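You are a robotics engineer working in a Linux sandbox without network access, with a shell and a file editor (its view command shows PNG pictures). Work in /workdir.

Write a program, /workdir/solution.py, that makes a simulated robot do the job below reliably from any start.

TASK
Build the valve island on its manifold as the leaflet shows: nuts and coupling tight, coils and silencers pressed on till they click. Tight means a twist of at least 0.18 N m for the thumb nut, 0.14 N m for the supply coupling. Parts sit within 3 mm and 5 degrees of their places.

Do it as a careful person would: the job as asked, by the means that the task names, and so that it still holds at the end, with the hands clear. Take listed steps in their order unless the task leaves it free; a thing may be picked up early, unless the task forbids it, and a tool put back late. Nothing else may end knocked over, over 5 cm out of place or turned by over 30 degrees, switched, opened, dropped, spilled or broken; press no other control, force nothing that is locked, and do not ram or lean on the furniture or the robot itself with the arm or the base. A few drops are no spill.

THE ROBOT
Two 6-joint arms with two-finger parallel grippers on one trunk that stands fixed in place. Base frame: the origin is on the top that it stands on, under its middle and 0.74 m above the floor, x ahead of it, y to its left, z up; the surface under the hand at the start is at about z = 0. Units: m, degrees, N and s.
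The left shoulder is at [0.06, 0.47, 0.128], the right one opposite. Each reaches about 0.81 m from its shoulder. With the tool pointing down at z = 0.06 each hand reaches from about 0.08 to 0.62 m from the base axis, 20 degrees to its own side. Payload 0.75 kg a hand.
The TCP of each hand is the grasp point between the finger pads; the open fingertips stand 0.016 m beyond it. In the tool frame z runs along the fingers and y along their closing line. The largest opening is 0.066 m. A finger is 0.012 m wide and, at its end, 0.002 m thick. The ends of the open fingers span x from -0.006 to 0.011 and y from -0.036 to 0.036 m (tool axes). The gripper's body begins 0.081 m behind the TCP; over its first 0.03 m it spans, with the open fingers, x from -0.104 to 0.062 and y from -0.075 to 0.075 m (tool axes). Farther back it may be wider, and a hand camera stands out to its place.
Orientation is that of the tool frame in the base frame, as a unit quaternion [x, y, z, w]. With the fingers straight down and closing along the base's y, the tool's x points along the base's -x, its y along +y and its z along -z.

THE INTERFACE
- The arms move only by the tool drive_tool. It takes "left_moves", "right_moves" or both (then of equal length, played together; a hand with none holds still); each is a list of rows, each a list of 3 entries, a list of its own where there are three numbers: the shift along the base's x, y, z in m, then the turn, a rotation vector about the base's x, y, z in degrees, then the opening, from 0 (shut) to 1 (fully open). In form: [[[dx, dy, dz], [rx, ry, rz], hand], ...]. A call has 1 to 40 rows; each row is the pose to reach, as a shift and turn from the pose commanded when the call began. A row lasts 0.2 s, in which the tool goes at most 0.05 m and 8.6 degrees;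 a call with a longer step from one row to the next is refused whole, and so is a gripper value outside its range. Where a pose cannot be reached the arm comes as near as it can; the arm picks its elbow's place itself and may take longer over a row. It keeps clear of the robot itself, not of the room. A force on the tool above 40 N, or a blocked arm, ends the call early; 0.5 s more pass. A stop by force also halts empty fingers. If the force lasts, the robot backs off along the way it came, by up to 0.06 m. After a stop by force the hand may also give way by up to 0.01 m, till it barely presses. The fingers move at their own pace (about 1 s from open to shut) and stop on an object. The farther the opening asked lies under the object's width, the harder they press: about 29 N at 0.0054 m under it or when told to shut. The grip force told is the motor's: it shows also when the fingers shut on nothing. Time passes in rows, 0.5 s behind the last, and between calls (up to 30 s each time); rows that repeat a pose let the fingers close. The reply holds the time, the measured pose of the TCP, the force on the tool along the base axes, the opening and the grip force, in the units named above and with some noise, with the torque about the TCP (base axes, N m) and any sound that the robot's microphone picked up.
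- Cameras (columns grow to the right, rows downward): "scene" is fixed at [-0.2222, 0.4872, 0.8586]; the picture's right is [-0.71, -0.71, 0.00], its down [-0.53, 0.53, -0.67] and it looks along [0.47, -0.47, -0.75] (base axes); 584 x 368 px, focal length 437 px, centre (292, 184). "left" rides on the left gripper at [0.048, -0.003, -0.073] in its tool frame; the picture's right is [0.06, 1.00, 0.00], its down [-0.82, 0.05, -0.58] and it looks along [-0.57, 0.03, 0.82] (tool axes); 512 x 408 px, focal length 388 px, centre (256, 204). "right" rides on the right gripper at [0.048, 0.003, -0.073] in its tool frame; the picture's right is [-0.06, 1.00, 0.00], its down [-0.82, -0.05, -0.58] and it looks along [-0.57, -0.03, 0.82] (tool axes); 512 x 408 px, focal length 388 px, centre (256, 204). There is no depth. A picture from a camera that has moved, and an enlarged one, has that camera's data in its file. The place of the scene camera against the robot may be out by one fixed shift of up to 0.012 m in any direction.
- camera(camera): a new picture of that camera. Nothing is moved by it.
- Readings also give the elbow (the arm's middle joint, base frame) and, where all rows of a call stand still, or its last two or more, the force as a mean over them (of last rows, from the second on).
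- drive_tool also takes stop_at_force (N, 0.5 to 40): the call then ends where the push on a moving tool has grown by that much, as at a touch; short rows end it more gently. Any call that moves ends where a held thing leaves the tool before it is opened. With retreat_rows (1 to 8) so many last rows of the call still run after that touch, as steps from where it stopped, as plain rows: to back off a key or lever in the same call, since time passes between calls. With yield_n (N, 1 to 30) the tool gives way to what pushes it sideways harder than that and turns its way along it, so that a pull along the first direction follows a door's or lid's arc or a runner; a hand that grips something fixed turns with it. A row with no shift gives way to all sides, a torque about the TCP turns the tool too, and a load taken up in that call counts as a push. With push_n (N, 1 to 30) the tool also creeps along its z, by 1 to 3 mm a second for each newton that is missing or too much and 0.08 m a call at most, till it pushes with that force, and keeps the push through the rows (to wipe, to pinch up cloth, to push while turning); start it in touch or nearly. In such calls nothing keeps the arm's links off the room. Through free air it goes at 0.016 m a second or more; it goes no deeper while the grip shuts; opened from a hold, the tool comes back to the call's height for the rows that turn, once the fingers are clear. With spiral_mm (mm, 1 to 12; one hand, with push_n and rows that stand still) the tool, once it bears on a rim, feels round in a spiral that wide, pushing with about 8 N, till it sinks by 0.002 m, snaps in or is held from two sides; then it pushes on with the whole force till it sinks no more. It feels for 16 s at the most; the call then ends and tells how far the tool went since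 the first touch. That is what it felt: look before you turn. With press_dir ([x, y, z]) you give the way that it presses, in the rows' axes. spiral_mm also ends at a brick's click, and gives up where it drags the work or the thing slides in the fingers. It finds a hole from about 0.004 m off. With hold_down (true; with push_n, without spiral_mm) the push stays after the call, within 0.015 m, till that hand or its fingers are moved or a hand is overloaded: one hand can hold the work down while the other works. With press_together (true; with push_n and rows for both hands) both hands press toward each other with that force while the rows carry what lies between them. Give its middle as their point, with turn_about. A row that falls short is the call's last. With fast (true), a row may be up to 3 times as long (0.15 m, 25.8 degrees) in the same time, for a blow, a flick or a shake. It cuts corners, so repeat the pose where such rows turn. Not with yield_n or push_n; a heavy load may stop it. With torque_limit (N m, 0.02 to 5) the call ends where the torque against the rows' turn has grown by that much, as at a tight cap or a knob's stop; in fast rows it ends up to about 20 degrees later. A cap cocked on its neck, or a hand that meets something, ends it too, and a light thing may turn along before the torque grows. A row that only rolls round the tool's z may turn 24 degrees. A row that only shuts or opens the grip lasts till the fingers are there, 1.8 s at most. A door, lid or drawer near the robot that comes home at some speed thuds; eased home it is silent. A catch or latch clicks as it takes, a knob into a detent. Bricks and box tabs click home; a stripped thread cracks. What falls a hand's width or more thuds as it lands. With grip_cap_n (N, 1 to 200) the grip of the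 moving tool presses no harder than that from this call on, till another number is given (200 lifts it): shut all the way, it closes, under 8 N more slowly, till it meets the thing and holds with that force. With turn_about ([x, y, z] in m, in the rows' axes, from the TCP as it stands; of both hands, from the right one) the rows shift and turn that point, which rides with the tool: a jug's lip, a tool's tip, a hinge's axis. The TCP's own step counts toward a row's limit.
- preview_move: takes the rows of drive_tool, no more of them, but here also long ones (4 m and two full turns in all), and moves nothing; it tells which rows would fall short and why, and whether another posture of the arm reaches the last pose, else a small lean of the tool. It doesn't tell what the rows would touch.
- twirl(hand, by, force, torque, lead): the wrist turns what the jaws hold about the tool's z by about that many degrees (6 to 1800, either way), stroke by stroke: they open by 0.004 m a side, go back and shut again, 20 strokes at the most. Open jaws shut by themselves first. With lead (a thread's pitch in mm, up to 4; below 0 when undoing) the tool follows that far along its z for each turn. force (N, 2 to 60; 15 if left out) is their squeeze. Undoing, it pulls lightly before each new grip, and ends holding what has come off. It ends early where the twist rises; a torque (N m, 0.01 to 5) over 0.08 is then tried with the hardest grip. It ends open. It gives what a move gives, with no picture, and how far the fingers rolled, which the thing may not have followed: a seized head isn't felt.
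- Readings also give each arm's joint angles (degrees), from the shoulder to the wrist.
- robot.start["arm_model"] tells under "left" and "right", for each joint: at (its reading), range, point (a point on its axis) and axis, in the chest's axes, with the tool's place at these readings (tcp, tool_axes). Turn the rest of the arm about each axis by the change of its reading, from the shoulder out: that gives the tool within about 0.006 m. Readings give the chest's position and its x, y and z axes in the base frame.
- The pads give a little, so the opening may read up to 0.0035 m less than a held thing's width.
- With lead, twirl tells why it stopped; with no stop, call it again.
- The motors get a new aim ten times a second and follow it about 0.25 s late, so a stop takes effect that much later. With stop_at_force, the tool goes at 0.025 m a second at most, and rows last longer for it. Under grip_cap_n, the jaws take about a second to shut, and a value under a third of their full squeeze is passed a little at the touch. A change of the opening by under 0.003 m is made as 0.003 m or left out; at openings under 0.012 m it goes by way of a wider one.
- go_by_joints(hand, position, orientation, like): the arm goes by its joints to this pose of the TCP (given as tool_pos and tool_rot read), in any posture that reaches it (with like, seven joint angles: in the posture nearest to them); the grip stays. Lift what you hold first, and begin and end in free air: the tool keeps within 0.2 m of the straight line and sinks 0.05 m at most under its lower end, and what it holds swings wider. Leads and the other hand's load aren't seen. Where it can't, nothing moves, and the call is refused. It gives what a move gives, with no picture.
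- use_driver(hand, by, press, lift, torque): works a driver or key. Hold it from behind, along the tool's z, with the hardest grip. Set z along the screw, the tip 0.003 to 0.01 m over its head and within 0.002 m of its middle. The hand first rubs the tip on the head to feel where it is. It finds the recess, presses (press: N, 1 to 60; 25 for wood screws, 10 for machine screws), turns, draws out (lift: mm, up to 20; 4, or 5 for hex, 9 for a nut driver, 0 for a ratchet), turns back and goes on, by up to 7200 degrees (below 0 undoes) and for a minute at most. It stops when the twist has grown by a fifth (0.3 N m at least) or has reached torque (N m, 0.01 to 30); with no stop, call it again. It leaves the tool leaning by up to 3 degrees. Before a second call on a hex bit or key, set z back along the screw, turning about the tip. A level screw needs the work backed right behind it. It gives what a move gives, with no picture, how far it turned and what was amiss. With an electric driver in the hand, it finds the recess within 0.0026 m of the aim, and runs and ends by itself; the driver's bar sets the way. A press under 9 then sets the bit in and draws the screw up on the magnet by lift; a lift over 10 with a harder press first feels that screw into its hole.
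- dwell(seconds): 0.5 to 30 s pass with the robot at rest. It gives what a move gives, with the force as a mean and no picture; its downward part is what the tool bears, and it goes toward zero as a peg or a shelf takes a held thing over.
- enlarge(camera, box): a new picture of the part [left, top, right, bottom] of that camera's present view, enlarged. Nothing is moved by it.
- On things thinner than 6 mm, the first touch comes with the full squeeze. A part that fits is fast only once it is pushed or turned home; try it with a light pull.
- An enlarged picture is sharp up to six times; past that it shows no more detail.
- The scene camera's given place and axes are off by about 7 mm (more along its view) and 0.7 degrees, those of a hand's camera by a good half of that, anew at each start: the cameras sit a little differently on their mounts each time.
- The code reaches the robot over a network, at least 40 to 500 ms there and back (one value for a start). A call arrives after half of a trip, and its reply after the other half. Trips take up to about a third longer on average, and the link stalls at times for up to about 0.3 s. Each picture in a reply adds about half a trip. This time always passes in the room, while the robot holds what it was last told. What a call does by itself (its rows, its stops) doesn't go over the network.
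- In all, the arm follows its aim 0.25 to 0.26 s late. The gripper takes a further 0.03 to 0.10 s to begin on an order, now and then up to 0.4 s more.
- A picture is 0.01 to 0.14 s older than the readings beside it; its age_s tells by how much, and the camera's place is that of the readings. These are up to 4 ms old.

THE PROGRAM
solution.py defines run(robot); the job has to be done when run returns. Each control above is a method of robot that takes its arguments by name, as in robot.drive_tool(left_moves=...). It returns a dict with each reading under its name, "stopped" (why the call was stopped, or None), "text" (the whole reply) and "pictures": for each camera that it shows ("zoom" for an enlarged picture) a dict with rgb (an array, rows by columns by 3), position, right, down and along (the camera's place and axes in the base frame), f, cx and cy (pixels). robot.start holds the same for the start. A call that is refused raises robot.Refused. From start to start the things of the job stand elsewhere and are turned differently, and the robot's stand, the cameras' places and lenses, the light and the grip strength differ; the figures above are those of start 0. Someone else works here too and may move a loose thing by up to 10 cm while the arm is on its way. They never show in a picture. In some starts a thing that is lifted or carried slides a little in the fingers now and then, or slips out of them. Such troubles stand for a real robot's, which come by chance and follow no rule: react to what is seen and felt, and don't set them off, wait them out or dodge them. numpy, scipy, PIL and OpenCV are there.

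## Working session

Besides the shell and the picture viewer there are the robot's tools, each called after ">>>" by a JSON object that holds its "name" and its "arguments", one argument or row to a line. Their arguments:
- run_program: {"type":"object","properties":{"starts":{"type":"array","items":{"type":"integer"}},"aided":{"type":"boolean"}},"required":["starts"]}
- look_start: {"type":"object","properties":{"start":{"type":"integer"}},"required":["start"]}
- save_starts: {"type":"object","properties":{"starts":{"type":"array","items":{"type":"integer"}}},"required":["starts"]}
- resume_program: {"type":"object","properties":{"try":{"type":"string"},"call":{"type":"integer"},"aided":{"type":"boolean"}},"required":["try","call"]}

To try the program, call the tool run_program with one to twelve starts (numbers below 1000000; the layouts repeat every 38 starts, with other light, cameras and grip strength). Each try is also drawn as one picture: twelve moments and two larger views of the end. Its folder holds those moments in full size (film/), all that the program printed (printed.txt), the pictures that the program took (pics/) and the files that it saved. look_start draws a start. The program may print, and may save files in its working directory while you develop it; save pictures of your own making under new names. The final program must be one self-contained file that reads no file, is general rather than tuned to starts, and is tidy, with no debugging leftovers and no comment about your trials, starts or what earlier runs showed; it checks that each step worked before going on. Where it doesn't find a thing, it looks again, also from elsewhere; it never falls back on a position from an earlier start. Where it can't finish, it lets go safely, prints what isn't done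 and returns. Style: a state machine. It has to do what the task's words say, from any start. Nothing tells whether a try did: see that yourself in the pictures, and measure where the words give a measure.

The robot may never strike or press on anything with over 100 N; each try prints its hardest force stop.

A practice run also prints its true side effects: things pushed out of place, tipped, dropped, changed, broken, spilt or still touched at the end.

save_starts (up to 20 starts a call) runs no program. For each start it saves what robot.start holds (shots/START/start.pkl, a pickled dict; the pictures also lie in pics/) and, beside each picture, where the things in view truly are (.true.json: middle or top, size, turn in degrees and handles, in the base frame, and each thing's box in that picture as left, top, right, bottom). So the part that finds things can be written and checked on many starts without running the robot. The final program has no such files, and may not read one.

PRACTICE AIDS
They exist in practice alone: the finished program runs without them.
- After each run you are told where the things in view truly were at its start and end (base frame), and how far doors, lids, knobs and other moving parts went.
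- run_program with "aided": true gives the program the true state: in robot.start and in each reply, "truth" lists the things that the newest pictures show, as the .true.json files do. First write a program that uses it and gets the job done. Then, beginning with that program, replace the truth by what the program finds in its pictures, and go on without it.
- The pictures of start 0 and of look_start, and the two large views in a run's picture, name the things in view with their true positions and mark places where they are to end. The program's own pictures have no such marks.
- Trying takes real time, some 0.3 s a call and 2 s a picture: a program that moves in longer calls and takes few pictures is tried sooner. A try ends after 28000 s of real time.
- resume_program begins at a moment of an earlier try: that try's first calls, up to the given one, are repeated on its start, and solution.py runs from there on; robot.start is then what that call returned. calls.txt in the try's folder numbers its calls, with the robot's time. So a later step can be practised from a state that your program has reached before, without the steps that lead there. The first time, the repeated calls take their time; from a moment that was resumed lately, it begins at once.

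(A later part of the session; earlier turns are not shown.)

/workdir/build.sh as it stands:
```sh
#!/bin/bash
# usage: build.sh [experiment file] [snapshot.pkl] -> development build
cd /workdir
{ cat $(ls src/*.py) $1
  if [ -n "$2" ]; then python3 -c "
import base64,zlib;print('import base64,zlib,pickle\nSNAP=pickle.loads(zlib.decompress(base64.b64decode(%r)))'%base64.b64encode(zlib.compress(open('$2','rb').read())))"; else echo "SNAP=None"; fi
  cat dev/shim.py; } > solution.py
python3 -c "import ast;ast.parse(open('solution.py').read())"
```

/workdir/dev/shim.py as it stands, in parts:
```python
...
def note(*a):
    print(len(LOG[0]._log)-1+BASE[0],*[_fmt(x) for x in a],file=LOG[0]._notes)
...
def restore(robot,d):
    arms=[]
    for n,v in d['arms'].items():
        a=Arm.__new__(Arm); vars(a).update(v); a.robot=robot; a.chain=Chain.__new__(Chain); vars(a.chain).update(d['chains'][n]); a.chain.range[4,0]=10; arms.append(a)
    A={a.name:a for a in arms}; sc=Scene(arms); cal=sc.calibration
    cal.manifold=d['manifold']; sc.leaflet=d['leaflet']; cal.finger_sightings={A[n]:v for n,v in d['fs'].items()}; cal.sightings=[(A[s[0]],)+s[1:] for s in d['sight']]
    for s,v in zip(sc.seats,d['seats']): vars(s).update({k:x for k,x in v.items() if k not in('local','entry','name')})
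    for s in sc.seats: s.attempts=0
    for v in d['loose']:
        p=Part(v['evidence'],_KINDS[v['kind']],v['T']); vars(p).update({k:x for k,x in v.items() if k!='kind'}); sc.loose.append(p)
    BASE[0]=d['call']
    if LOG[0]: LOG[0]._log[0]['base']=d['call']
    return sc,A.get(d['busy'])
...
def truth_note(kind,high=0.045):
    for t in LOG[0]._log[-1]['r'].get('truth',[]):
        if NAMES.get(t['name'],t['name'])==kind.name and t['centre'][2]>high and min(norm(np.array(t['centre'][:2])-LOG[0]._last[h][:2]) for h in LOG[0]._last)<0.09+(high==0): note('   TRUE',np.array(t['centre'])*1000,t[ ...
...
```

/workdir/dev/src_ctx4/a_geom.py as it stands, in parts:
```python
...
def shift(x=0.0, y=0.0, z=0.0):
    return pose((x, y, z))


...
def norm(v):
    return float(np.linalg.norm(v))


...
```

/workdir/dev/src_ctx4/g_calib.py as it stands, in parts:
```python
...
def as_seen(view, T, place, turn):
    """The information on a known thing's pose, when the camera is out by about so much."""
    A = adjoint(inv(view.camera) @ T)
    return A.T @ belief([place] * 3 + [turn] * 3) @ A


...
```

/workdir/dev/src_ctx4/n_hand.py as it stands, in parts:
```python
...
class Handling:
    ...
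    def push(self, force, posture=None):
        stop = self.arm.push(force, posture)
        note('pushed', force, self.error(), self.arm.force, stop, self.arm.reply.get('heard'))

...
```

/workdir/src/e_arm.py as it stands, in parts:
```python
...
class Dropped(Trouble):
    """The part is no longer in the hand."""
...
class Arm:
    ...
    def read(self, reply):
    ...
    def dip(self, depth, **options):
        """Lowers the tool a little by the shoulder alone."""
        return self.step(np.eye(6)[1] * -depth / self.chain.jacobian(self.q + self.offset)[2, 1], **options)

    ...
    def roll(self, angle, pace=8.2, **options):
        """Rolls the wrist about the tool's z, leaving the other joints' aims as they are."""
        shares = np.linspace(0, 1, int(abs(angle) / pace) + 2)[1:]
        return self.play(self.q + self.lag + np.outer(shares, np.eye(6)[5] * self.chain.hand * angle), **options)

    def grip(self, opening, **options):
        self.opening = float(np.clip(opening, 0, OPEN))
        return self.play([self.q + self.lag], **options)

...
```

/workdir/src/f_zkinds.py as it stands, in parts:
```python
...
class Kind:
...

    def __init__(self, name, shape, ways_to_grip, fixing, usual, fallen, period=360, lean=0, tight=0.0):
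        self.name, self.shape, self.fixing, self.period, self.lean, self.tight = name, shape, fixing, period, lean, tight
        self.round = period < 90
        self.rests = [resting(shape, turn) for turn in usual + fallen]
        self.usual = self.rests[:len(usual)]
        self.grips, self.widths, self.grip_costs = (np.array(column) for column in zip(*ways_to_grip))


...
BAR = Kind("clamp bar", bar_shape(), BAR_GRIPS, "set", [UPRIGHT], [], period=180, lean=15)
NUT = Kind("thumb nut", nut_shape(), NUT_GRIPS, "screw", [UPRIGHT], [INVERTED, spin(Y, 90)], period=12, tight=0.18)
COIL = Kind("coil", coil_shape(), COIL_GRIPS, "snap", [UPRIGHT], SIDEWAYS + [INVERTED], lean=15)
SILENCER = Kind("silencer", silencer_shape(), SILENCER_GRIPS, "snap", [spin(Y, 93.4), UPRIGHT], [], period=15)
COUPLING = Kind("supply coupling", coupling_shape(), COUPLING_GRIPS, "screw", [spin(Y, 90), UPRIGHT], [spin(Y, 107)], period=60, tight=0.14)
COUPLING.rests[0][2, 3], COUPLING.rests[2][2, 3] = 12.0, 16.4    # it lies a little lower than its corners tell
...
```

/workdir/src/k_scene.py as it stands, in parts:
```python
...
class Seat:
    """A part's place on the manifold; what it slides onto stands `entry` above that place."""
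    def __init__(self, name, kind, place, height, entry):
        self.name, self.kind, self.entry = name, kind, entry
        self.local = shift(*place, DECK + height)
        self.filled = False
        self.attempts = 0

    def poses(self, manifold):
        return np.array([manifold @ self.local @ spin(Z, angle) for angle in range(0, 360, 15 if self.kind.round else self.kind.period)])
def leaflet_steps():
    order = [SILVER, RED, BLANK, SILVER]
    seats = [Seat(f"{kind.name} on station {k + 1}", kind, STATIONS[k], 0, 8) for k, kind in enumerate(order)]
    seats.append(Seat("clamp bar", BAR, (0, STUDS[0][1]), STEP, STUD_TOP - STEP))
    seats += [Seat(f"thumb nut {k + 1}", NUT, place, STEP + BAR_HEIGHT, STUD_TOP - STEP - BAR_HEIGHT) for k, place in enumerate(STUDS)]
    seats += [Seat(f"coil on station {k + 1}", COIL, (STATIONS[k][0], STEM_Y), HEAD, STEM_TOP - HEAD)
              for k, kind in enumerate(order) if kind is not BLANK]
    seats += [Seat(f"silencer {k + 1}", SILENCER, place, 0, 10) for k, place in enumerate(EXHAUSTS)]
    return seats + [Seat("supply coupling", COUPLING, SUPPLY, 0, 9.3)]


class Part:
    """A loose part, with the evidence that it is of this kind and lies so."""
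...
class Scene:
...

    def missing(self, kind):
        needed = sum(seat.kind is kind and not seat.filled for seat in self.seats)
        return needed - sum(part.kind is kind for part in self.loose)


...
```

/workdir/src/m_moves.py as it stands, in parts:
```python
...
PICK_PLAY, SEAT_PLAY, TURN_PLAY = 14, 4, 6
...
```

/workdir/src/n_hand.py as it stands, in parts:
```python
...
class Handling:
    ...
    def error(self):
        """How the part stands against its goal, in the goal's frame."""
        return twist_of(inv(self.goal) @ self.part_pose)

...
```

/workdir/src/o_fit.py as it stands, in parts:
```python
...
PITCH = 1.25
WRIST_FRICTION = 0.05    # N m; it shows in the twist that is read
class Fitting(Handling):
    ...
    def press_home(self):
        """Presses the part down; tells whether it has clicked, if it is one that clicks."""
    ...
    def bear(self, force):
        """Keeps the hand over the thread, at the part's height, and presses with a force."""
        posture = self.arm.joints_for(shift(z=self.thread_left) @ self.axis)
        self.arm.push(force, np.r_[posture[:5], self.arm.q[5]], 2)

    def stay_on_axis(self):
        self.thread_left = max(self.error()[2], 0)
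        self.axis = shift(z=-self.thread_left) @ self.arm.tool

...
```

```bash
cd /workdir && cat src/n_hand.py src/o_fit.py src/p_job.py
```

```text
# ---------------------------------------------------------------------------------------------
# Handling a part: picking it up, carrying it and setting it down.
# ---------------------------------------------------------------------------------------------

class Handling:
    """One move of one part. `held` is the part's pose in the tool's frame."""

    def __init__(self, eyes, move):
        self.eyes, self.scene, self.arm, self.part, self.goal = eyes, eyes.scene, move.arm, move.part, move.goal
        self.kind, self.grip = move.part.kind, move.grip
        self.held = self.taken = inv(self.kind.grips[move.grip])
        self.width = self.kind.widths[move.grip]

    @property
    def part_pose(self):
        return self.arm.tool @ self.held

    @property
    def holding(self):
        return self.arm.opening == 0 and self.arm.width > 8

    def tool_for(self, T):
        return T @ inv(self.held)

    def error(self):
        """How the part stands against its goal, in the goal's frame."""
        return twist_of(inv(self.goal) @ self.part_pose)

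    def lift(self, height, step=20):
        T = shift(z=height) @ self.arm.tool
        self.arm.go(drawn_in(self.arm, T) if height > 25 else T, step)

    def approach(self):
        """Hovers over the part and looks at it once more; tells whether it still lies there."""
        arm, part, shape = self.arm, self.part, self.kind.shape
        grasp = self.tool_for(part.T)
        arm.drift, arm.opening = np.eye(4), min(self.width + (SEAT_PLAY + 4 if part.perched else PICK_PLAY), OPEN)
        rise = apply(part.T, shape.corners)[:, 2].max() + 12 - apply(grasp, fingers(round(arm.opening)).corners)[:, 2].min()
        self.eyes.travel(arm, [drawn_in(arm, shift(z=rise) @ grasp)])
        view = arm.look()
        blockers = self.scene.blockers(view)
        if part.perched:
            self.measure_island(view, part.T)
            found = fit(shape, part.T, [view], belief([1.5] * 3 + [3] * 3), blockers[:1])
            part.T = found.T
            return found.quality > 0.35
        start, score = evidence(shape, part.T, self.scene.colours(view), blockers, 8, 1)
        rough = fit(shape, part.T, [view], on_table(part.T, 5, 1.5), blockers, (2.5, 1.2), start)
        note('hover', self.kind.name, score, rough.quality)
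        if not part.confirmed and (score < 15 or rough.quality < 0.35) or rough.quality < 0.25:
            return False
        close = arm.enlarge(view, apply(rough.T, shape.corners))
        found = fit(shape, rough.T, [close], on_table(rough.T, 5, 2), blockers, (1.5, 0.7, 0.4))
        part.T = settled(self.kind, found.T)
        arm.drift = shift(z=(apply(part.T, shape.middle) - apply(found.T, shape.middle))[2])
        note('   close', found.quality, arm.drift[2, 3], twist_of(inv(grasp @ self.held) @ part.T))
        keep('hover', kind=self.kind.name, T=found.T, camera=close.camera, mount=arm.mount, width=arm.width)
        return True

    def grasp(self):
        """Shuts the fingers on the part; tells whether they stand as far apart as they should."""
        arm, part = self.arm, self.part
        grasp = self.tool_for(part.T)
        for _ in range(3):
            arm.go(grasp, 10)
            if np.abs(twist_of(inv(grasp) @ arm.tool)[:3]).max() < 1.6:
                break
        seen = inv(arm.tool) @ part.T
        arm.grip(0)
        note('gripped', arm.width, self.width, arm.reply[arm.name + '_gripper_force'], twist_of(inv(grasp) @ arm.tool))
        self.held = self.taken = shift(*(seen - self.held)[:3, 3] * [1, 0, 1]) @ self.held
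        return -5 < arm.width - self.width < 2

    def carry(self, height):
        load = apply(self.held, self.kind.shape.probes)
        self.eyes.travel(self.arm, [drawn_in(self.arm, self.tool_for(shift(z=height) @ self.goal))], load=load)
        if not self.holding:
            raise Dropped(f"the {self.arm.name} hand is empty")

    def measure_held(self, view, reaches=(2.5, 1.2, 0.6)):
        """The part is most likely where it was taken; a clearly better fit shows that it has slid."""
        tool, shape = self.arm.tool, self.kind.shape
        A = adjoint(shift(z=-8) @ self.taken)
        blockers = [own_fingers(view, 0.8)]
        firm, slid = (fit(shape, tool @ self.taken, [view], A.T @ belief(spread) @ A, blockers, wider + reaches, tool @ self.held)
                      for spread, wider in (([1, 0.4, 1, 0.5, 0.5, 0.5], ()), ([4, 0.5, 4, 1, 5, 1], (5, 3))))
        found = slid if slid.amount > 1.15 * firm.amount else firm
        keep('held', kind=self.kind.name, T=found.T, before=tool @ self.taken, camera=view.camera, mount=self.arm.mount, width=self.arm.width)
        note('held', firm.quality, slid.quality, found.amount, twist_of(inv(self.taken) @ inv(tool) @ found.T), 'SLID' * (found is slid))
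        self.held = inv(tool) @ found.T
        if found is slid:
            self.taken = self.held

    def measure_island(self, view, part_pose):
        """Corrects the arm's pose by where the view shows the manifold and what is fitted on it."""
        arm, manifold = self.arm, self.scene.manifold
        blockers = [own_fingers(view), (self.kind.shape, part_pose, 1.5)]
        found = fit(self.scene.island(), manifold, [view], as_seen(view, manifold, 2, 0.7), blockers, (4, 2.5, 1.2, 0.6))
        keep('island', T=found.T, camera=view.camera, filled=[s.filled for s in self.scene.seats])
        change = manifold @ inv(found.T)
        note('island', found.quality, found.amount, twist_of(inv(self.goal) @ change @ self.goal))
        arm.drift = change @ arm.drift
        view.camera = change @ view.camera

    def sink(self, height):
        """Lowers the part straight down to a height over its goal, levelling it on the way."""
        x, y, _, _, _, turn = self.error()
        self.arm.go(self.tool_for(shift(z=height) @ self.goal @ shift(x, y) @ spin(Z, turn)), 4, free=False, hold=2)
        note('sunk', height, self.error(), self.arm.reply['stopped'], self.arm.reply.get('heard'))

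    def release(self):
        self.arm.push(0.5)
        self.arm.grip(self.width + SEAT_PLAY)
        note('released', self.error())
        self.lift(25, 8)
        self.lift(30)

    def set_down(self):
        arm = self.arm
        self.carry(30)
        self.measure_held(arm.look())
        arm.go(self.tool_for(shift(z=6) @ self.goal), 10)
        arm.go(shift(z=self.goal[2, 3] - 5 - self.part_pose[2, 3]) @ arm.tool, 4, free=False, hold=2)
        self.part.T, self.part.confirmed = settled(self.kind, self.part_pose), False
        self.release()
        self.scene.loose.append(self.part)


# ---------------------------------------------------------------------------------------------
# Fitting a part: sliding it onto its seat, and pressing or screwing it home.
# ---------------------------------------------------------------------------------------------

# Aims beside the measured one, along the tool's x and y, for a part that does not go on.
DITHERS = [(0, 0), (0, 0), (1.4, 0), (-1.4, 0), (0, 1.2), (0, -1.2), (2.6, 0), (-2.6, 0)]
PITCH = 1.25
WRIST_FRICTION = 0.05    # N m; it shows in the twist that is read


class Fitting(Handling):
    def __init__(self, eyes, move, seat):
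        super().__init__(eyes, move)
        self.seat = seat
        self.sector = self.axis = self.thread_left = None

    def look_over(self, closely=False):
        view = self.arm.look()
        self.measure_held(view)
        self.measure_island(view, self.part_pose)
        if closely:
            self.measure_held(self.arm.enlarge(view, apply(self.part_pose, self.kind.shape.corners), 1.1), (1.2, 0.6, 0.35))
        note('error', self.error())

    def well_held(self):
        """Whether the part can go onto its seat as it now sits in the fingers."""
        if self.kind.fixing == "screw":
            return norm(self.held[:2, 3]) < 2.5 and angle_between(self.held[:3, 2], -Z) < 3
        tool = self.tool_for(self.goal)[None]
        relief = self.scene.relief()
        return np.isfinite(strain(self.arm, tool) + crowding(self.arm, tool, self.width, relief, (0,)))[0]

    def align(self, dither):
        arm, height = self.arm, self.seat.entry + 5
        arm.go(self.tool_for(shift(z=height) @ self.goal), 8)
        self.look_over(closely=True)
        if norm(self.error()[:2]) > 3:
            arm.go(self.tool_for(shift(z=height) @ self.goal), 8)
        if abs(self.error()[2] - height) > 2:
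            arm.dip(self.error()[2] - height)
        aim = self.goal[:3, 3] + arm.tool[:3, :2] @ dither
        for _ in range(12):
            turn = 0 if self.kind.round else self.error()[5]
            if np.hypot(norm((self.part_pose[:3, 3] - aim)[:2]), turn * RAD * self.kind.shape.radius) < 0.8:
                break
            arm.nudge(self.held[:3, 3], aim, -turn)
        note('aligned', dither, self.error(), _)

    def slide_on(self):
        for dither in DITHERS:
            self.align(dither)
            snapshot(self.eyes, 'aligned')
            self.arm.clicked = False
            self.arm.dip(self.error()[2] - self.seat.entry + 6, free=False, hold=2)
            note('dipped', self.error()); truth_note(self.kind)
            if self.catch_thread() if self.kind.fixing == "screw" else self.enter():
                return True
            note('MISSED'); truth_note(self.kind)
            self.lift(self.seat.entry + 8 - self.error()[2], 8)
            self.look_over()
            if not self.well_held():
                break
        return False

    def enter(self):
        self.sink(max(self.seat.entry - 12, -3))
        if self.kind is BAR:
            self.look_over()
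        error = self.error()
        return error[2] < self.seat.entry - 5.5 and (self.kind is not BAR or abs(error[4]) < 2.5)

    def press_home(self):
        """Presses the part down; tells whether it has clicked, if it is one that clicks."""
        arm = self.arm
        if self.seat.entry > 10:
            self.sink(-3)
        posture = arm.q
        for force in (6, 12, 18, 24, 30) if self.kind.fixing == "snap" else (8,):
            if not arm.clicked:
                arm.push(force, posture)
                note('pushed', force, self.error(), arm.reply[arm.name + '_force'], arm.reply['stopped'], arm.reply.get('heard'))
        return arm.clicked or self.kind.fixing == "set"

    def plan_strokes(self):
        """Finds the sector in which the wrist can roll over the seat, and turns the goal to its start."""
        arm = self.arm
        rolls = np.arange(-164, 165, 4)
        q = np.tile(arm.joints_for(self.tool_for(self.goal)), (len(rolls), 1))
        q[:, 5] = arm.chain.hand * rolls
        tools = arm.tool_at(q)
        free = np.isfinite(crowding(arm, tools, self.width + TURN_PLAY, self.scene.relief(), (2,)))
        sectors = np.flatnonzero(np.diff(np.r_[0, free, 0])).reshape(-1, 2) - [0, 1]
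        first, last = max(sectors, key=np.ptp, default=(0, 0))
        self.sector = rolls[first], rolls[last]
        note('sector', self.sector)
        if np.ptp(self.sector) < 64:
            raise Trouble(f"no room to turn the {self.kind.name}")
        self.goal = self.goal @ spin(Z, heading(inv(self.goal) @ tools[first + 1] @ self.held))

    def bear(self, force):
        """Keeps the hand over the thread, at the part's height, and presses with a force."""
        posture = self.arm.joints_for(shift(z=self.thread_left) @ self.axis)
        self.arm.push(force, np.r_[posture[:5], self.arm.q[5]], 2)

    def stay_on_axis(self):
        self.thread_left = max(self.error()[2], 0)
        self.axis = shift(z=-self.thread_left) @ self.arm.tool

    def stroke(self):
        """Rolls the wrist to the end of its sector; tells whether the twist stopped it earlier."""
        arm, before = self.arm, self.arm.rolled
        stop = arm.roll(self.sector[1] - before, torque_limit=0.12)
        self.thread_left = max(self.thread_left - PITCH * (arm.rolled - before) / 360, 0)
        note('stroke', arm.rolled - before, self.error()[:5], self.thread_left, '%.2fx' % arm.twist, arm.width, stop, arm.reply.get('heard')); truth_note(self.kind)
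        return stop

    def regrip(self):
        """Opens the fingers, rolls back by whole flats of the part and grips again."""
        arm = self.arm
        self.bear(0.5)
        arm.grip(self.width + TURN_PLAY)
        arm.roll(-((arm.rolled - self.sector[0] + 2) // 60 * 60))
        if abs(self.error()[2] - self.thread_left) > 1.5:
            arm.dip(self.error()[2] - self.thread_left)
        arm.grip(0)
        if arm.width < self.width - 5:
            raise Dropped(f"the {self.kind.name} is not between the fingers")

    def on_thread(self):
        """Pulls lightly: a part that the thread holds does not come up."""
        arm = self.arm
        before = self.error()[2]
        self.bear(-5)
        note('pulled', self.error()[2] - before, self.error(), arm.reply[arm.name + '_force']); truth_note(self.kind)
        if self.error()[2] - before > 2.5:
            return False
        self.bear(2)
        return True

    def catch_thread(self):
        arm = self.arm
        arm.push(4)
        note('pushed', self.error()); truth_note(self.kind)
        self.stay_on_axis()
        self.stroke()
        return self.on_thread()

    def tighten(self):
        """Turns on in small steps; tells the highest twist that the part has borne."""
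        arm, twists = self.arm, [0, 0]
        enough = self.kind.tight + WRIST_FRICTION + 0.04
        for _ in range(9):
            if arm.rolled > self.sector[1] - 5 or np.mean(twists[-2:]) > enough:
                break
            arm.roll(5)
            twists.append(arm.twist)
        note('tighten', ['%.2fx' % t for t in twists[2:]], arm.width, arm.reply.get('heard')); truth_note(self.kind)
        return np.convolve(twists, [0.5, 0.5], "valid").max() - WRIST_FRICTION

    def screw_home(self):
        """Runs the part down its thread and tightens it; tells whether it is tight."""
        arm, borne, tries = self.arm, 0.0, 0
        for _ in range(int(3600 / (np.ptp(self.sector) // 60 * 60)) + 8):
            if arm.rolled > self.sector[1] - 10:
                self.regrip()
            if borne > 0.06 or self.stroke():
                self.bear(0.5)
                twist = self.tighten()
                borne, tries = max(borne, twist), tries + (twist > 0.06)
                if borne > self.kind.tight + 0.04 or tries == 8:
                    break
                if arm.rolled - self.sector[0] > 58:
                    self.regrip()
        self.bear(0.5)
        return borne > self.kind.tight


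# ---------------------------------------------------------------------------------------------
# The job, as a state machine: each state is a method that returns the next state.
# ---------------------------------------------------------------------------------------------

MOST_ATTEMPTS = 14    # for each seat, counting relays and searches
MOST_TROUBLES = 25


class Job:
    def __init__(self, robot):
        self.robot = robot
        self.scene = Scene([Arm(robot, name) for name in ("left", "right")])
        self.eyes = Eyes(self.scene)
        self.seat = self.move = self.hand = self.last_place = None
        self.fallen = set()    # the kinds of which a part was dropped
        self.surveys = self.troubles = 0

    def run(self, state):
        while state:
            note('STATE', state.__name__)
            try:
                state = state()
            except (Trouble, self.robot.Refused) as trouble:
                print(f"While in '{state.__name__}': {trouble}")
                note('TROUBLE', trouble)
                self.troubles += 1
                if state == self.finish:
                    state = None
                elif self.troubles > MOST_TROUBLES:
                    state = self.finish
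                elif self.scene.leaflet is None:
                    state = self.survey
                else:
                    state = self.after_drop if isinstance(trouble, Dropped) else self.recover
        undone = [seat.name for seat in self.scene.seats if not seat.filled]
        print("Not done: " + ", ".join(undone) if undone else "The valve island is built.")

    def begin(self):
        self.eyes.raise_arms()
        return self.survey

    def whole_table(self):
        self.surveys += 1
        return self.eyes.survey(self.surveys - 1)

    def survey(self):
        if self.surveys == 3:
            return self.finish
        views = self.whole_table()
        self.eyes.find_manifold(views)
        self.eyes.find_leaflet(views)
        self.eyes.calibrate_close(views)
        snapshot(self.eyes, 'calibrated')
        self.eyes.take_stock(views, SMALL_KINDS + [BAR])
        return self.choose

    def choose(self):
        snapshot(self.eyes, 'choose')
        self.hand = None
        self.seat = next((seat for seat in self.scene.seats if not seat.filled), None)
        if self.seat is None or self.seat.attempts == MOST_ATTEMPTS:
            return self.finish
        self.seat.attempts += 1
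        moves = [Moves(self.scene, self.seat, part).best() for part in self.scene.loose if part.kind is self.seat.kind]
        self.move = min(moves, key=lambda move: move.cost - 100 * move.part.perched, default=None)
        if self.move is None:
            return self.search
        note('MOVE', self.seat.name, self.move.arm.name, self.move.grip, self.move.cost, self.move.relay, self.move.part.place, self.move.goal[:3, 3])
        if np.isinf(self.move.cost):
            print(f"No way to take the {self.seat.kind.name}")
            return self.finish
        self.hand = Fitting(self.eyes, self.move, self.seat)
        return self.approach

    def search(self):
        """Looks for the part that the seat needs: where it was last, then all over the table."""
        kind, scene = self.seat.kind, self.scene
        if self.last_place is not None:
            place, self.last_place = self.last_place, None
            self.eyes.take_stock(self.eyes.look_round(place), [kind], self.fallen)
            for part in scene.loose:
                part.confirmed |= part.kind is kind and norm(part.place - place) < 10
        else:
            self.eyes.take_stock(self.whole_table(), [kind], self.fallen)
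            self.fallen.add(kind)
            self.seat.attempts = min(self.seat.attempts + 2 * (scene.missing(kind) > 0), MOST_ATTEMPTS)
        return self.choose

    def lose_part(self):
        self.scene.loose.remove(self.hand.part)
        self.last_place = self.hand.part.place

    def approach(self):
        if self.hand.approach():
            return self.grasp
        self.lose_part()
        return self.search

    def grasp(self):
        hand = self.hand
        good = hand.grasp()
        self.lose_part()
        if not good:
            hand.arm.grip(hand.width + PICK_PLAY)
            hand.lift(50)
            self.fallen.add(hand.kind)
            return self.search
        if hand.part.perched and hand.kind.fixing == "screw":
            hand.plan_strokes()
            hand.stay_on_axis()
            if hand.on_thread():
                return self.fasten
        hand.lift(25 if hand.part.perched else 20)
        self.last_place = None
        return self.relay if self.move.relay else self.bring

    def relay(self):
        self.hand.set_down()
        return self.choose

    def put_down(self):
        hand = self.hand
        hand.goal = Moves(self.scene, self.seat, hand.part).place_to_put_down(hand.arm, hand.grip)
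        return self.relay

    def bring(self):
        hand = self.hand
        if hand.kind.fixing == "screw":
            hand.plan_strokes()
        hand.carry(self.seat.entry + 22)
        hand.look_over()
        return self.slide_on if hand.well_held() else self.put_down

    def slide_on(self):
        return self.fasten if self.hand.slide_on() else self.put_down

    def fasten(self):
        hand = self.hand
        fast = hand.screw_home() if hand.kind.fixing == "screw" else hand.press_home()
        hand.release()
        return self.inspect if fast else self.inspect_loose

    def inspect(self, fast=True):
        """Looks at the seat, from up to three sides, till it is clear how its part sits."""
        seat, views, fits = self.seat, [], []
        seat.filled = True    # while the arm moves round it
        while len(fits) < 3:
            fits.append(self.eyes.inspect(self.hand.arm, seat, views))
            truth_note(seat.kind)
            error = twist_of(inv(self.scene.manifold @ seat.local) @ fits[-1].T)
            if fast and fits[-1].quality > 0.4 and norm(error[:3]) < 2 and norm(error[3:5]) < 3:
                return self.choose
            if not fast and fits[-1].quality > 0.5:
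                break
        seat.filled = False
        best = max(fits, key=lambda found: found.quality)
        if best.quality > 0.4:
            self.scene.loose.append(Part(100, seat.kind, best.T))
            return self.choose
        self.fallen.add(seat.kind)
        self.last_place = best.T[:2, 3]
        return self.search

    def inspect_loose(self):
        return self.inspect(fast=False)

    def after_drop(self):
        hand = self.hand
        self.fallen.add(hand.kind)
        self.last_place = hand.arm.tool[:2, 3]
        at_seat = norm(hand.part_pose[:3, 3] - (self.scene.manifold @ self.seat.local)[:3, 3]) < self.seat.entry + 30
        hand.arm.grip(hand.width + SEAT_PLAY)
        hand.lift(50)
        self.robot.dwell(seconds=3)
        return self.inspect_loose if at_seat else self.search

    def recover(self):
        if self.hand and self.hand.holding:
            self.hand.lift(30)
            return self.put_down
        if self.eyes.busy:
            arm = self.eyes.busy
            arm.go(drawn_in(arm, shift(z=40) @ arm.tool))
        return self.choose

    def finish(self):
        """Lets go of anything that is still held, where it can rest, and takes the hands clear."""
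        if self.hand and self.hand.holding:
            self.hand.arm.go(shift(z=-self.hand.arm.tool[2, 3]) @ self.hand.arm.tool, 8, stop_at_force=15)
            self.hand.release()
        self.eyes.park()


def run(robot):
    job = Job(robot)
    job.run(job.begin)
```

```bash
cd /workdir && ls runs | tail -5 && ls runs/027_start0 | head -30 && cat dev/nt.sh && dev/nt.sh 027_0 225 420 "SNAP|STATE" | cut -c1-170 | head -150
```

```text
023_start0
024_start0
025_start0
026_start0
027_start0
calls.txt
film
film.png
log.pkl
notes.txt
pics
printed.txt
snap_162.pkl
snap_175.pkl
snap_184.pkl
snap_199.pkl
snap_213.pkl
snap_224.pkl
snap_238.pkl
snap_299.pkl
snap_316.pkl
snap_332.pkl
snap_344.pkl
snap_451.pkl
snap_491.pkl
snap_541.pkl
snap_564.pkl
snap_585.pkl
snap_607.pkl
snap_628.pkl
snap_650.pkl
snap_671.pkl
snap_694.pkl
snap_718.pkl
snap_744.pkl
#!/bin/bash
# nt.sh run from-pattern to-pattern exclude-regex
f=/workdir/runs/${1/_/_start}/notes.txt
awk -v a="$2" -v b="$3" '$1>=a&&$1<=b' $f | grep -v -E "SNAP|at grasp|lifted${4:+|$4}" | cut -c1-200 | sed 's/\.\([0-9]\)[0-9]\([] ]\)/.\1\2/g; s/-0\.0\([] ]\)/0\1/g; s/\.0\([] ]\)/\1/g; s/ None//g; s/; the commanded pose is now the measured one//'
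228 hover thumb nut 93.1 0.88
229    close 0.7 -0.6 [-0.8 0 0 0 0 -9.2]
231 gripped 24.5 26 28.9 [0.5 0.4 -1.4 0 -0.3 0]
232 sector (-164 164)
234 held 0.8 0.8 80.4 [0.3 -0.5 -1.2 0.1 0.2 0] 
234 island 0.7 113.4 [0 0.7 0.8 0.1 0.4 0]
234 error [-1.8 0.5 31.6 0.3 0.5 0.1]
236 held 0.8 0.8 82.4 [0.3 -0.5 -1.2 0.1 0 0] 
236 island 0.8 129.8 [0 -0.1 0.1 -0.2 0 -0.1]
237 held 0.6 0.6 136.9 [0 0.1 0.2 0.2 -0.1 -0.2] 
237 error [0.2 1.3 16.7 -0.3 -0.6 -0.5]
238 aligned (0 0) [0.1 0 14.9 -0.7 -0.6 -0.6] 1
239 dipped [0.1 -0.3 8.4 -1.1 -1.1 -0.6]
239    TRUE [277 28 91] 169 0
240 pushed [0.4 -0.6 8.4 -1.1 -1 -0.7]
240    TRUE [277 28 91] 169 0
241 stroke 323.1 [0.3 0.3 6.8 -1.6 -0.5] 7.3 0.05x 24.3
241    TRUE [277 28 90] -151 0
242 pulled -0.1 [0.3 0.2 6.6 -1.6 -0.5 36] (2.4 -3.2 -18.40)
242    TRUE [277 28 90] -151 0
248 stroke 299.8 [1.6 -0.3 5.3 -1.8 -0.7] 6.2 0.04x 24.5
248    TRUE [277 28 89] -90 0
254 stroke 299.9 [1.9 -0.6 7.8 -1.8 -0.7] 5.2 0.05x 24.5
254    TRUE [277 28 88] -29 0
259 stroke 299.3 [1.1 -0.1 3.8 -1.7 -0.6] 4.1 0.06x 24.3
259    TRUE [277 28 87] 31 0
265 stroke 299.4 [0.4 0.2 4.4 -1.1 -0.5] 3.1 0.05x 24.1
265    TRUE [277 28 86] 91 0
270 stroke 299.5 [1.9 -0.3 0.9 -1.8 -0.6] 2.1 0.08x 24.5
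270    TRUE [277 28 85] 150 0
276 stroke 299.4 [1.8 -0.3 0.3 -1.5 -0.6] 1 0.05x 24.5
276    TRUE [277 28 84] -150 0
282 stroke 293.9 [2.5 -0.3 2.4 -1.1 -0.4] 0 -0.19x 24.5 stopped in row 37 (left hand): the torque grew by the amount asked
282    TRUE [277 28 83] -84 0
284 tighten (0.20x) 24.5
284    TRUE [277 28 83] -86 0
289 stroke 2 [0.1 0.9 0.9 -0.2 -2.5] 0 -0.25x 24.5 stopped in row 2 (left hand): the torque grew by the amount asked
289    TRUE [277 28 83] -89 0
292 tighten (0.27x 0.30x) 24.3
292    TRUE [277 28 83] -92 0
295 released [-0.2 1.7 0.6 -0.4 -1.3 -27.6]
299 inspect thumb nut 1 0.5 0.8 [0.3 0.1 -1.5 2.2 1.1 4.4] (0.8 0.8 0.1 0.1 0.22)
299    TRUE [277 28 83] -91 0
299 MOVE thumb nut 2 left 2 3.6 True [431 54] [120 -40 0]
302 hover thumb nut 72.6 0.76
303    close 0.6 -1 [-0.8 -1 0 0 0 -0.8]
307 gripped 24.8 26 28.5 [1 0.2 -0.7 0 0.2 0.1]
310 held 0.8 0.8 81.4 [0.6 -1.1 -1.4 0 -0.1 0.1] 
314 released [0.4 0 -1.1 -0.3 -0.1 -0.5]
316 MOVE thumb nut 2 right 2 0 False [119.1 -40.4] [285.7 -166.2 76]
319 hover thumb nut 87.9 0.88
320    close 0.7 -1.5 [-0.6 4.7 0 0 0 5.1]
322 gripped 24.8 26 29 [1 1.8 0.7 0 0.2 0.3]
323 sector (-164 164)
326 held 0.7 0.7 78.6 [0.5 -1.2 -2.9 -0.3 0.1 0] 
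326 island 0.4 76.1 [-0.2 2 0.1 0.7 -0.9 0.6]
326 error [0.8 0 31 0.7 -0.8 0.6]
328 held 0.7 0.8 82.3 [0.5 -1 -2.9 0.2 0.2 0] 
328 island 0.4 69.6 [-0.6 0.8 -0.2 -2.9 -0.4 -1.3]
329 held 0.6 0.6 128.2 [0.1 0 -1.1 0 0 0] 
329 error [-0.2 1 14.2 -2.8 -0.8 -1.2]
332 aligned (0 0) [0 0.7 14.7 -3.1 -1 -1.3] 3
333 dipped [0.4 0.1 9.4 -3.7 -1.6 -1.2]
333    TRUE [275 -170 94] -91 2
334 pushed [0.5 0.1 9.4 -3.7 -1.6 -1.2]
334    TRUE [274 -170 94] -91 2
335 stroke 323.9 [-0.8 -1.6 9.5 -4.3 -0.1] 8.3 0.01x 24.8
335    TRUE [272 -169 94] -54 2
336 pulled 4.1 [-1.9 0.5 13.7 -3.6 0.2 34.7] (-0.6 1.3 -2.90)
336    TRUE [274 -168 98] -55 1
336 MISSED
336    TRUE [274 -168 98] -55 1
338 held 0.8 0.8 86.2 [0.4 -0.9 -2.3 0.2 0.1 0] 
338 island 0.6 129.4 [-0.4 -2.1 0.5 1.4 -0.1 1]
338 error [-1.3 -2.3 18.3 -1.9 -0.1 35.6]
341 held 0.8 0.8 89.2 [0.6 -1.2 -2.8 0.2 0 -0.1] 
341 island 0.5 74.1 [0.6 1.8 -0.3 1.1 0 0.7]
342 held 0.6 0.6 130.5 [0.2 -0.3 -1.3 0.3 0 -0.3] 
342 error [1.1 1.1 15.1 1 -0.1 0.5]
344 aligned (0 0) [-0.5 0.5 15.6 0.5 0.1 0.4] 2
345 dipped [-0.6 0.6 7.2 -0.1 -0.6 0.3]
345    TRUE [280 -166 92] -102 12
346 pushed [-0.6 0.7 7.2 -0.1 -0.6 0.3]
346    TRUE [280 -166 92] -102 12
347 stroke 324 [-1.5 2.3 3.9 0 -0.6] 6 0.10x 24.3
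347    TRUE [277 -168 91] -61 0
348 pulled 0.2 [-1.6 2.1 4.1 -0.2 -0.5 36.4] (1.8 1.1 -21.80)
348    TRUE [277 -168 91] -62 0
355 stroke 140.2 [-3.9 4.2 4.2 1 -0.6] 5.6 -0.17x 24.5 stopped in row 19 (right hand): the torque grew by the amount asked
355    TRUE [277 -168 90] 157 0
365 tighten (0.08x 0.09x 0.19x 0.13x 0.13x 0.09x 0.10x 0.12x 0.23x) 24.5
365    TRUE [277 -168 90] 114 0
380 tighten (0.17x 0.13x 0.09x 0.08x 0.12x 0.12x 0.15x 0.17x 0.16x) 24.5
380    TRUE [277 -168 90] 73 0
395 tighten (0.25x 0.13x 0.12x 0.13x 0.13x 0.13x 0.14x 0.17x 0.14x) 24.5
395    TRUE [277 -168 90] 29 0
405 tighten (0.27x 0.19x 0.12x 0.11x 0.17x 0.14x 0.16x 0.15x 0.16x) 24.3
405    TRUE [277 -168 89] -15 0
419 tighten (0.25x 0.15x 0.16x 0.16x 0.15x 0.18x 0.19x 0.17x 0.17x) 24.3
419    TRUE [277 -168 89] -59 0
```

```bash
cd /workdir; python3 - <<'E'
import pickle,numpy as np
L=pickle.load(open('runs/027_start0/log.pkl','rb'))
b=L[0].get('base',0)
for c in (224,240,241,270,276,282,284,292,299,333,419):
    t=L[c-b]['r'].get('truth',[])
    for x in t:
        if 'nut' in x['name'] or 'bar' in x['name']:
            print(c,{k:(np.round(v,4).tolist() if isinstance(v,(list,float)) else v) for k,v in x.items() if k not in('box','size','handles')})
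E
```

```text
224 {'name': 'clamp bar', 'centre': [0.277, -0.069, 0.071], 'yaw': 90.0, 'tilt': 0, 'foot_top_z': [0.066, 0.076]}
224 {'name': 'thumb nut', 'centre': [0.458, 0.155, 0.008], 'yaw': -27.0, 'tilt': 0, 'foot_top_z': [0.0, 0.015]}
224 {'name': 'thumb nut', 'centre': [0.423, 0.052, 0.008], 'yaw': -139.0, 'tilt': 0, 'foot_top_z': [0.0, 0.015]}
240 {'name': 'clamp bar', 'centre': [0.277, -0.069, 0.071], 'yaw': 90.0, 'tilt': 0, 'foot_top_z': [0.066, 0.076]}
240 {'name': 'thumb nut', 'centre': [0.277, 0.028, 0.091], 'yaw': 169.0, 'tilt': 0, 'foot_top_z': [0.083, 0.098]}
240 {'name': 'thumb nut', 'centre': [0.423, 0.052, 0.008], 'yaw': -139.0, 'tilt': 0, 'foot_top_z': [0.0, 0.015]}
241 {'name': 'clamp bar', 'centre': [0.277, -0.069, 0.071], 'yaw': 90.0, 'tilt': 0, 'foot_top_z': [0.066, 0.076]}
241 {'name': 'thumb nut', 'centre': [0.277, 0.028, 0.09], 'yaw': -151.0, 'tilt': 0, 'foot_top_z': [0.082, 0.097]}
241 {'name': 'thumb nut', 'centre': [0.423, 0.052, 0.008], 'yaw': -139.0, 'tilt': 0, 'foot_top_z': [0.0, 0.015]}
270 {'name': 'clamp bar', 'centre': [0.277, -0.069, 0.071], 'yaw': 90.0, 'tilt': 0, 'foot_top_z': [0.066, 0.076]}
270 {'name': 'thumb nut', 'centre': [0.277, 0.028, 0.085], 'yaw': 150.0, 'tilt': 0, 'foot_top_z': [0.077, 0.092]}
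270 {'name': 'thumb nut', 'centre': [0.423, 0.052, 0.008], 'yaw': -139.0, 'tilt': 0, 'foot_top_z': [0.0, 0.015]}
276 {'name': 'clamp bar', 'centre': [0.277, -0.069, 0.071], 'yaw': 90.0, 'tilt': 0, 'foot_top_z': [0.066, 0.076]}
276 {'name': 'thumb nut', 'centre': [0.277, 0.028, 0.084], 'yaw': -150.0, 'tilt': 0, 'foot_top_z': [0.076, 0.091]}
276 {'name': 'thumb nut', 'centre': [0.423, 0.052, 0.008], 'yaw': -139.0, 'tilt': 0, 'foot_top_z': [0.0, 0.015]}
282 {'name': 'clamp bar', 'centre': [0.277, -0.07, 0.074], 'yaw': 90.0, 'tilt': 3, 'foot_top_z': [0.064, 0.084]}
282 {'name': 'thumb nut', 'centre': [0.277, 0.028, 0.083], 'yaw': -84.0, 'tilt': 0, 'foot_top_z': [0.075, 0.09]}
282 {'name': 'thumb nut', 'centre': [0.423, 0.052, 0.008], 'yaw': -139.0, 'tilt': 0, 'foot_top_z': [0.0, 0.015]}
284 {'name': 'clamp bar', 'centre': [0.277, -0.07, 0.074], 'yaw': 90.0, 'tilt': 3, 'foot_top_z': [0.064, 0.084]}
284 {'name': 'thumb nut', 'centre': [0.277, 0.028, 0.083], 'yaw': -86.0, 'tilt': 0, 'foot_top_z': [0.075, 0.09]}
284 {'name': 'thumb nut', 'centre': [0.423, 0.052, 0.008], 'yaw': -139.0, 'tilt': 0, 'foot_top_z': [0.0, 0.015]}
292 {'name': 'clamp bar', 'centre': [0.277, -0.07, 0.074], 'yaw': 90.0, 'tilt': 3, 'foot_top_z': [0.064, 0.084]}
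292 {'name': 'thumb nut', 'centre': [0.277, 0.028, 0.083], 'yaw': -92.0, 'tilt': 0, 'foot_top_z': [0.075, 0.09]}
292 {'name': 'thumb nut', 'centre': [0.423, 0.052, 0.008], 'yaw': -139.0, 'tilt': 0, 'foot_top_z': [0.0, 0.015]}
299 {'name': 'clamp bar', 'centre': [0.277, -0.07, 0.074], 'yaw': 90.0, 'tilt': 3, 'foot_top_z': [0.064, 0.084]}
299 {'name': 'thumb nut', 'centre': [0.277, 0.028, 0.083], 'yaw': -91.0, 'tilt': 0, 'foot_top_z': [0.075, 0.09]}
299 {'name': 'thumb nut', 'centre': [0.423, 0.052, 0.008], 'yaw': -139.0, 'tilt': 0, 'foot_top_z': [0.0, 0.015]}
333 {'name': 'clamp bar', 'centre': [0.277, -0.07, 0.074], 'yaw': 90.0, 'tilt': 3, 'foot_top_z': [0.064, 0.084]}
333 {'name': 'thumb nut', 'centre': [0.277, 0.028, 0.083], 'yaw': -91.0, 'tilt': 0, 'foot_top_z': [0.075, 0.09]}
333 {'name': 'thumb nut', 'centre': [0.275, -0.17, 0.094], 'yaw': -91.0, 'tilt': 2, 'foot_top_z': [0.086, 0.102]}
419 {'name': 'clamp bar', 'centre': [0.276, -0.069, 0.073], 'yaw': 90.0, 'tilt': 2, 'foot_top_z': [0.064, 0.082]}
419 {'name': 'thumb nut', 'centre': [0.277, 0.028, 0.083], 'yaw': -91.0, 'tilt': 0, 'foot_top_z': [0.075, 0.09]}
419 {'name': 'thumb nut', 'centre': [0.277, -0.168, 0.089], 'yaw': -59.0, 'tilt': 0, 'foot_top_z': [0.082, 0.097]}
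```

```bash
cd /workdir && python3 - <<'E'
import re
def sub(f,a,b):
    s=open(f).read(); assert s.count(a)==1,(f,a,s.count(a)); open(f,'w').write(s.replace(a,b))
f='src/k_scene.py'
sub(f,'''        self.filled = False
        self.attempts = 0
''','''        self.filled = False
        self.waits_for = None    # another seat that must be filled before this one's part is tightened
        self.attempts = 0
''')
sub(f,'''    seats += [Seat(f"coil on''','''    seats[-2].waits_for = seats[-1]    # one tight nut alone would lever the bar's other end up
    seats += [Seat(f"coil on''')
sub(f,'''    def missing(self, kind):''','''    def next_seat(self):
        """The first seat to be done; a part that has waited to be tightened counts as loose again."""
        for seat in self.seats:
            if seat.waits_for and seat.waits_for.filled:
                seat.filled, seat.waits_for = False, None
                self.loose.append(Part(100, seat.kind, self.manifold @ seat.local))
        return next((seat for seat in self.seats if not seat.filled), None)

    def missing(self, kind):''')
f='src/p_job.py'
sub(f,"self.seat = next((seat for seat in self.scene.seats if not seat.filled), None)","self.seat = self.scene.next_seat()")
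sub(f,'''            hand.stay_on_axis()
''','''            hand.stay_on_axis(max(hand.error()[2], 0))
''')
sub(f,'''        fast = hand.screw_home() if hand.kind.fixing == "screw" else hand.press_home()
''','''        if hand.kind.fixing != "screw":
            fast = hand.press_home()
        else:
            fast = hand.screw_loosely() if self.seat.waits_for else hand.screw_home()
''')
sub(f,"if fast and fits[-1].quality > 0.4 and norm(error[:3]) < 2 and norm(error[3:5]) < 3:",
 "seated = norm(error[:2]) < 2 and -3 < error[2] < (3 if seat.waits_for else 1.8) and norm(error[3:5]) < 3.5\n            if fast and seated and fits[-1].quality > 0.4:")
f='src/n_hand.py'
sub(f,'''        self.width = self.kind.widths[move.grip]
''','''        self.width = self.kind.widths[move.grip]
        self.doubt = (2, 0.5)    # how far the camera may be from where it is thought to be
''')
sub(f,"as_seen(view, manifold, 2, 0.7), blockers, (4, 2.5, 1.2, 0.6))\n","as_seen(view, manifold, *self.doubt), blockers, (4, 2.5, 1.2, 0.6))\n        self.doubt = (0.8, 0.2)\n")
f='src/o_fit.py'
s=open(f).read()
a=s.index('    def stay_on_axis(self):')
s=s[:a]+'''    def stay_on_axis(self, thread_left):
        self.thread_left = thread_left
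        self.axis = shift(z=-thread_left) @ self.arm.tool

    def stroke(self, most=360):
        """Rolls the wrist on, to the end of its sector at most; tells whether the twist stopped it."""
        arm, before = self.arm, self.arm.rolled
        stop = arm.roll(min(self.sector[1] - before, most), torque_limit=0.12)
        self.thread_left = max(self.thread_left - PITCH * (arm.rolled - before) / 360, 0)
        note('stroke', arm.rolled - before, self.error()[:5], self.thread_left, '%.2fx' % arm.twist, arm.width, stop and 'STOP', arm.reply.get('heard')); truth_note(self.kind)
        return stop

    def regrip(self, roll):
        """Opens the fingers, rolls toward this angle by whole flats of the part and grips again."""
        arm = self.arm
        self.bear(0.5)
        arm.grip(self.width + TURN_PLAY)
        arm.roll(60 * int((roll - arm.rolled) / 59))
        too_high = (arm.tool - self.axis)[2, 3] - self.thread_left
        if abs(too_high) > 3:
            arm.dip(too_high)
        arm.grip(0)
        note('   regrip', too_high, (arm.tool - self.axis)[2, 3] - self.thread_left)
        if arm.width < self.width - 5:
            raise Dropped(f"the {self.kind.name} is not between the fingers")

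    def on_thread(self):
        """Pulls lightly: a part that the thread holds does not come up."""
        arm = self.arm
        before = self.error()[2]
        self.bear(-5)
        note('pulled', self.error()[2] - before, self.error(), arm.reply[arm.name + '_force']); truth_note(self.kind)
        if self.error()[2] - before > 2.5:
            return False
        self.bear(2)
        return True

    def catch_thread(self):
        arm = self.arm
        arm.push(4)
        note('pushed', self.error()); truth_note(self.kind)
        self.stay_on_axis(self.kind.thread)
        self.run_down(self.kind.thread - PITCH / 2)
        return self.on_thread()

    def run_down(self, height):
        """Turns the part till so much of its thread is left; tells whether the twist stopped it first."""
        while self.thread_left > height + 0.05:
            if self.arm.rolled > self.sector[1] - 10:
                self.regrip(self.sector[0])
            if self.stroke((self.thread_left - height) / PITCH * 360):
                return True
        return False

    def screw_loosely(self):
        """Leaves the part just short of its seat; if it has come to bear, it is undone a little."""
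        if self.run_down(0.4) and self.thread_left < 2:
            self.regrip(self.sector[1])
            self.arm.roll(max(self.sector[0] - self.arm.rolled, -300))
        self.bear(0.5)
        return True

    def tighten(self):
        """Turns on in small steps; tells the highest twist that the part has borne twice running."""
        arm, twists = self.arm, [0, 0]
        enough = self.kind.tight + WRIST_FRICTION + 0.04
        for _ in range(9):
            if arm.rolled > self.sector[1] - 5 or min(twists[-2:]) > enough:
                break
            arm.roll(5)
            twists.append(arm.twist)
        note('tighten', ['%.2fx' % t for t in twists[2:]], arm.width, arm.reply.get('heard')); truth_note(self.kind)
        return np.minimum(twists[1:], twists[:-1]).max() - WRIST_FRICTION

    def screw_home(self):
        """Runs the part down its thread and tightens it; tells whether it is tight."""
        arm, borne, tries = self.arm, 0.0, 0
        for _ in range(int(3600 / (np.ptp(self.sector) // 60 * 60)) + 8):
            if arm.rolled > self.sector[1] - 10:
                self.regrip(self.sector[0])
            if borne > 0.06 or self.stroke():
                self.bear(0.5)
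                twist = self.tighten()
                borne, tries = max(borne, twist), tries + (twist > 0.06)
                if borne > self.kind.tight + 0.04 or tries == 8:
                    break
                if arm.rolled - self.sector[0] > 58:
                    self.regrip(self.sector[0])
        self.bear(0.5)
        return borne > self.kind.tight
'''
open(f,'w').write(s)
f='src/f_zkinds.py'
sub(f,"period=360, lean=0, tight=0.0):\n        self.name, self.shape, self.fixing, self.period, self.lean, self.tight = name, shape, fixing, period, lean, tight",
"period=360, lean=0, tight=0.0, thread=0.0):\n        self.name, self.shape, self.fixing, self.period, self.lean = name, shape, fixing, period, lean\n        self.tight, self.thread = tight, thread")
sub(f,"tight=0.18)","tight=0.18, thread=7.4)")
sub(f,"tight=0.14)","tight=0.14, thread=7)")
E
sed -i 's/    for s in sc.seats: s.attempts=0/    for s in sc.seats: s.attempts=0\n    sc.seats[5].waits_for=None if d["seats"][5].get("waits_for",1) is None else sc.seats[6]/; s/seats=\[{k:v for k,v in vars(s).items() if k!=.kind.} for s in sc.seats\]/seats=[{k:(v and 1 if k=="waits_for" else v) for k,v in vars(s).items() if k!="kind"} for s in sc.seats]/' dev/shim.py && grep -n "waits_for" dev/shim.py && ./build.sh "" && echo ok
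```

```text
36:      seats=[{k:(v and 1 if k=="waits_for" else v) for k,v in vars(s).items() if k!="kind"} for s in sc.seats],
47:    sc.seats[5].waits_for=None if d["seats"][5].get("waits_for",1) is None else sc.seats[6]
ok
```

```bash
cd /workdir && sed -i 's/        self.run_down(self.kind.thread - PITCH \/ 2)/        self.stroke()/' src/o_fit.py && ./build.sh ""
```

```text
(no output)
```

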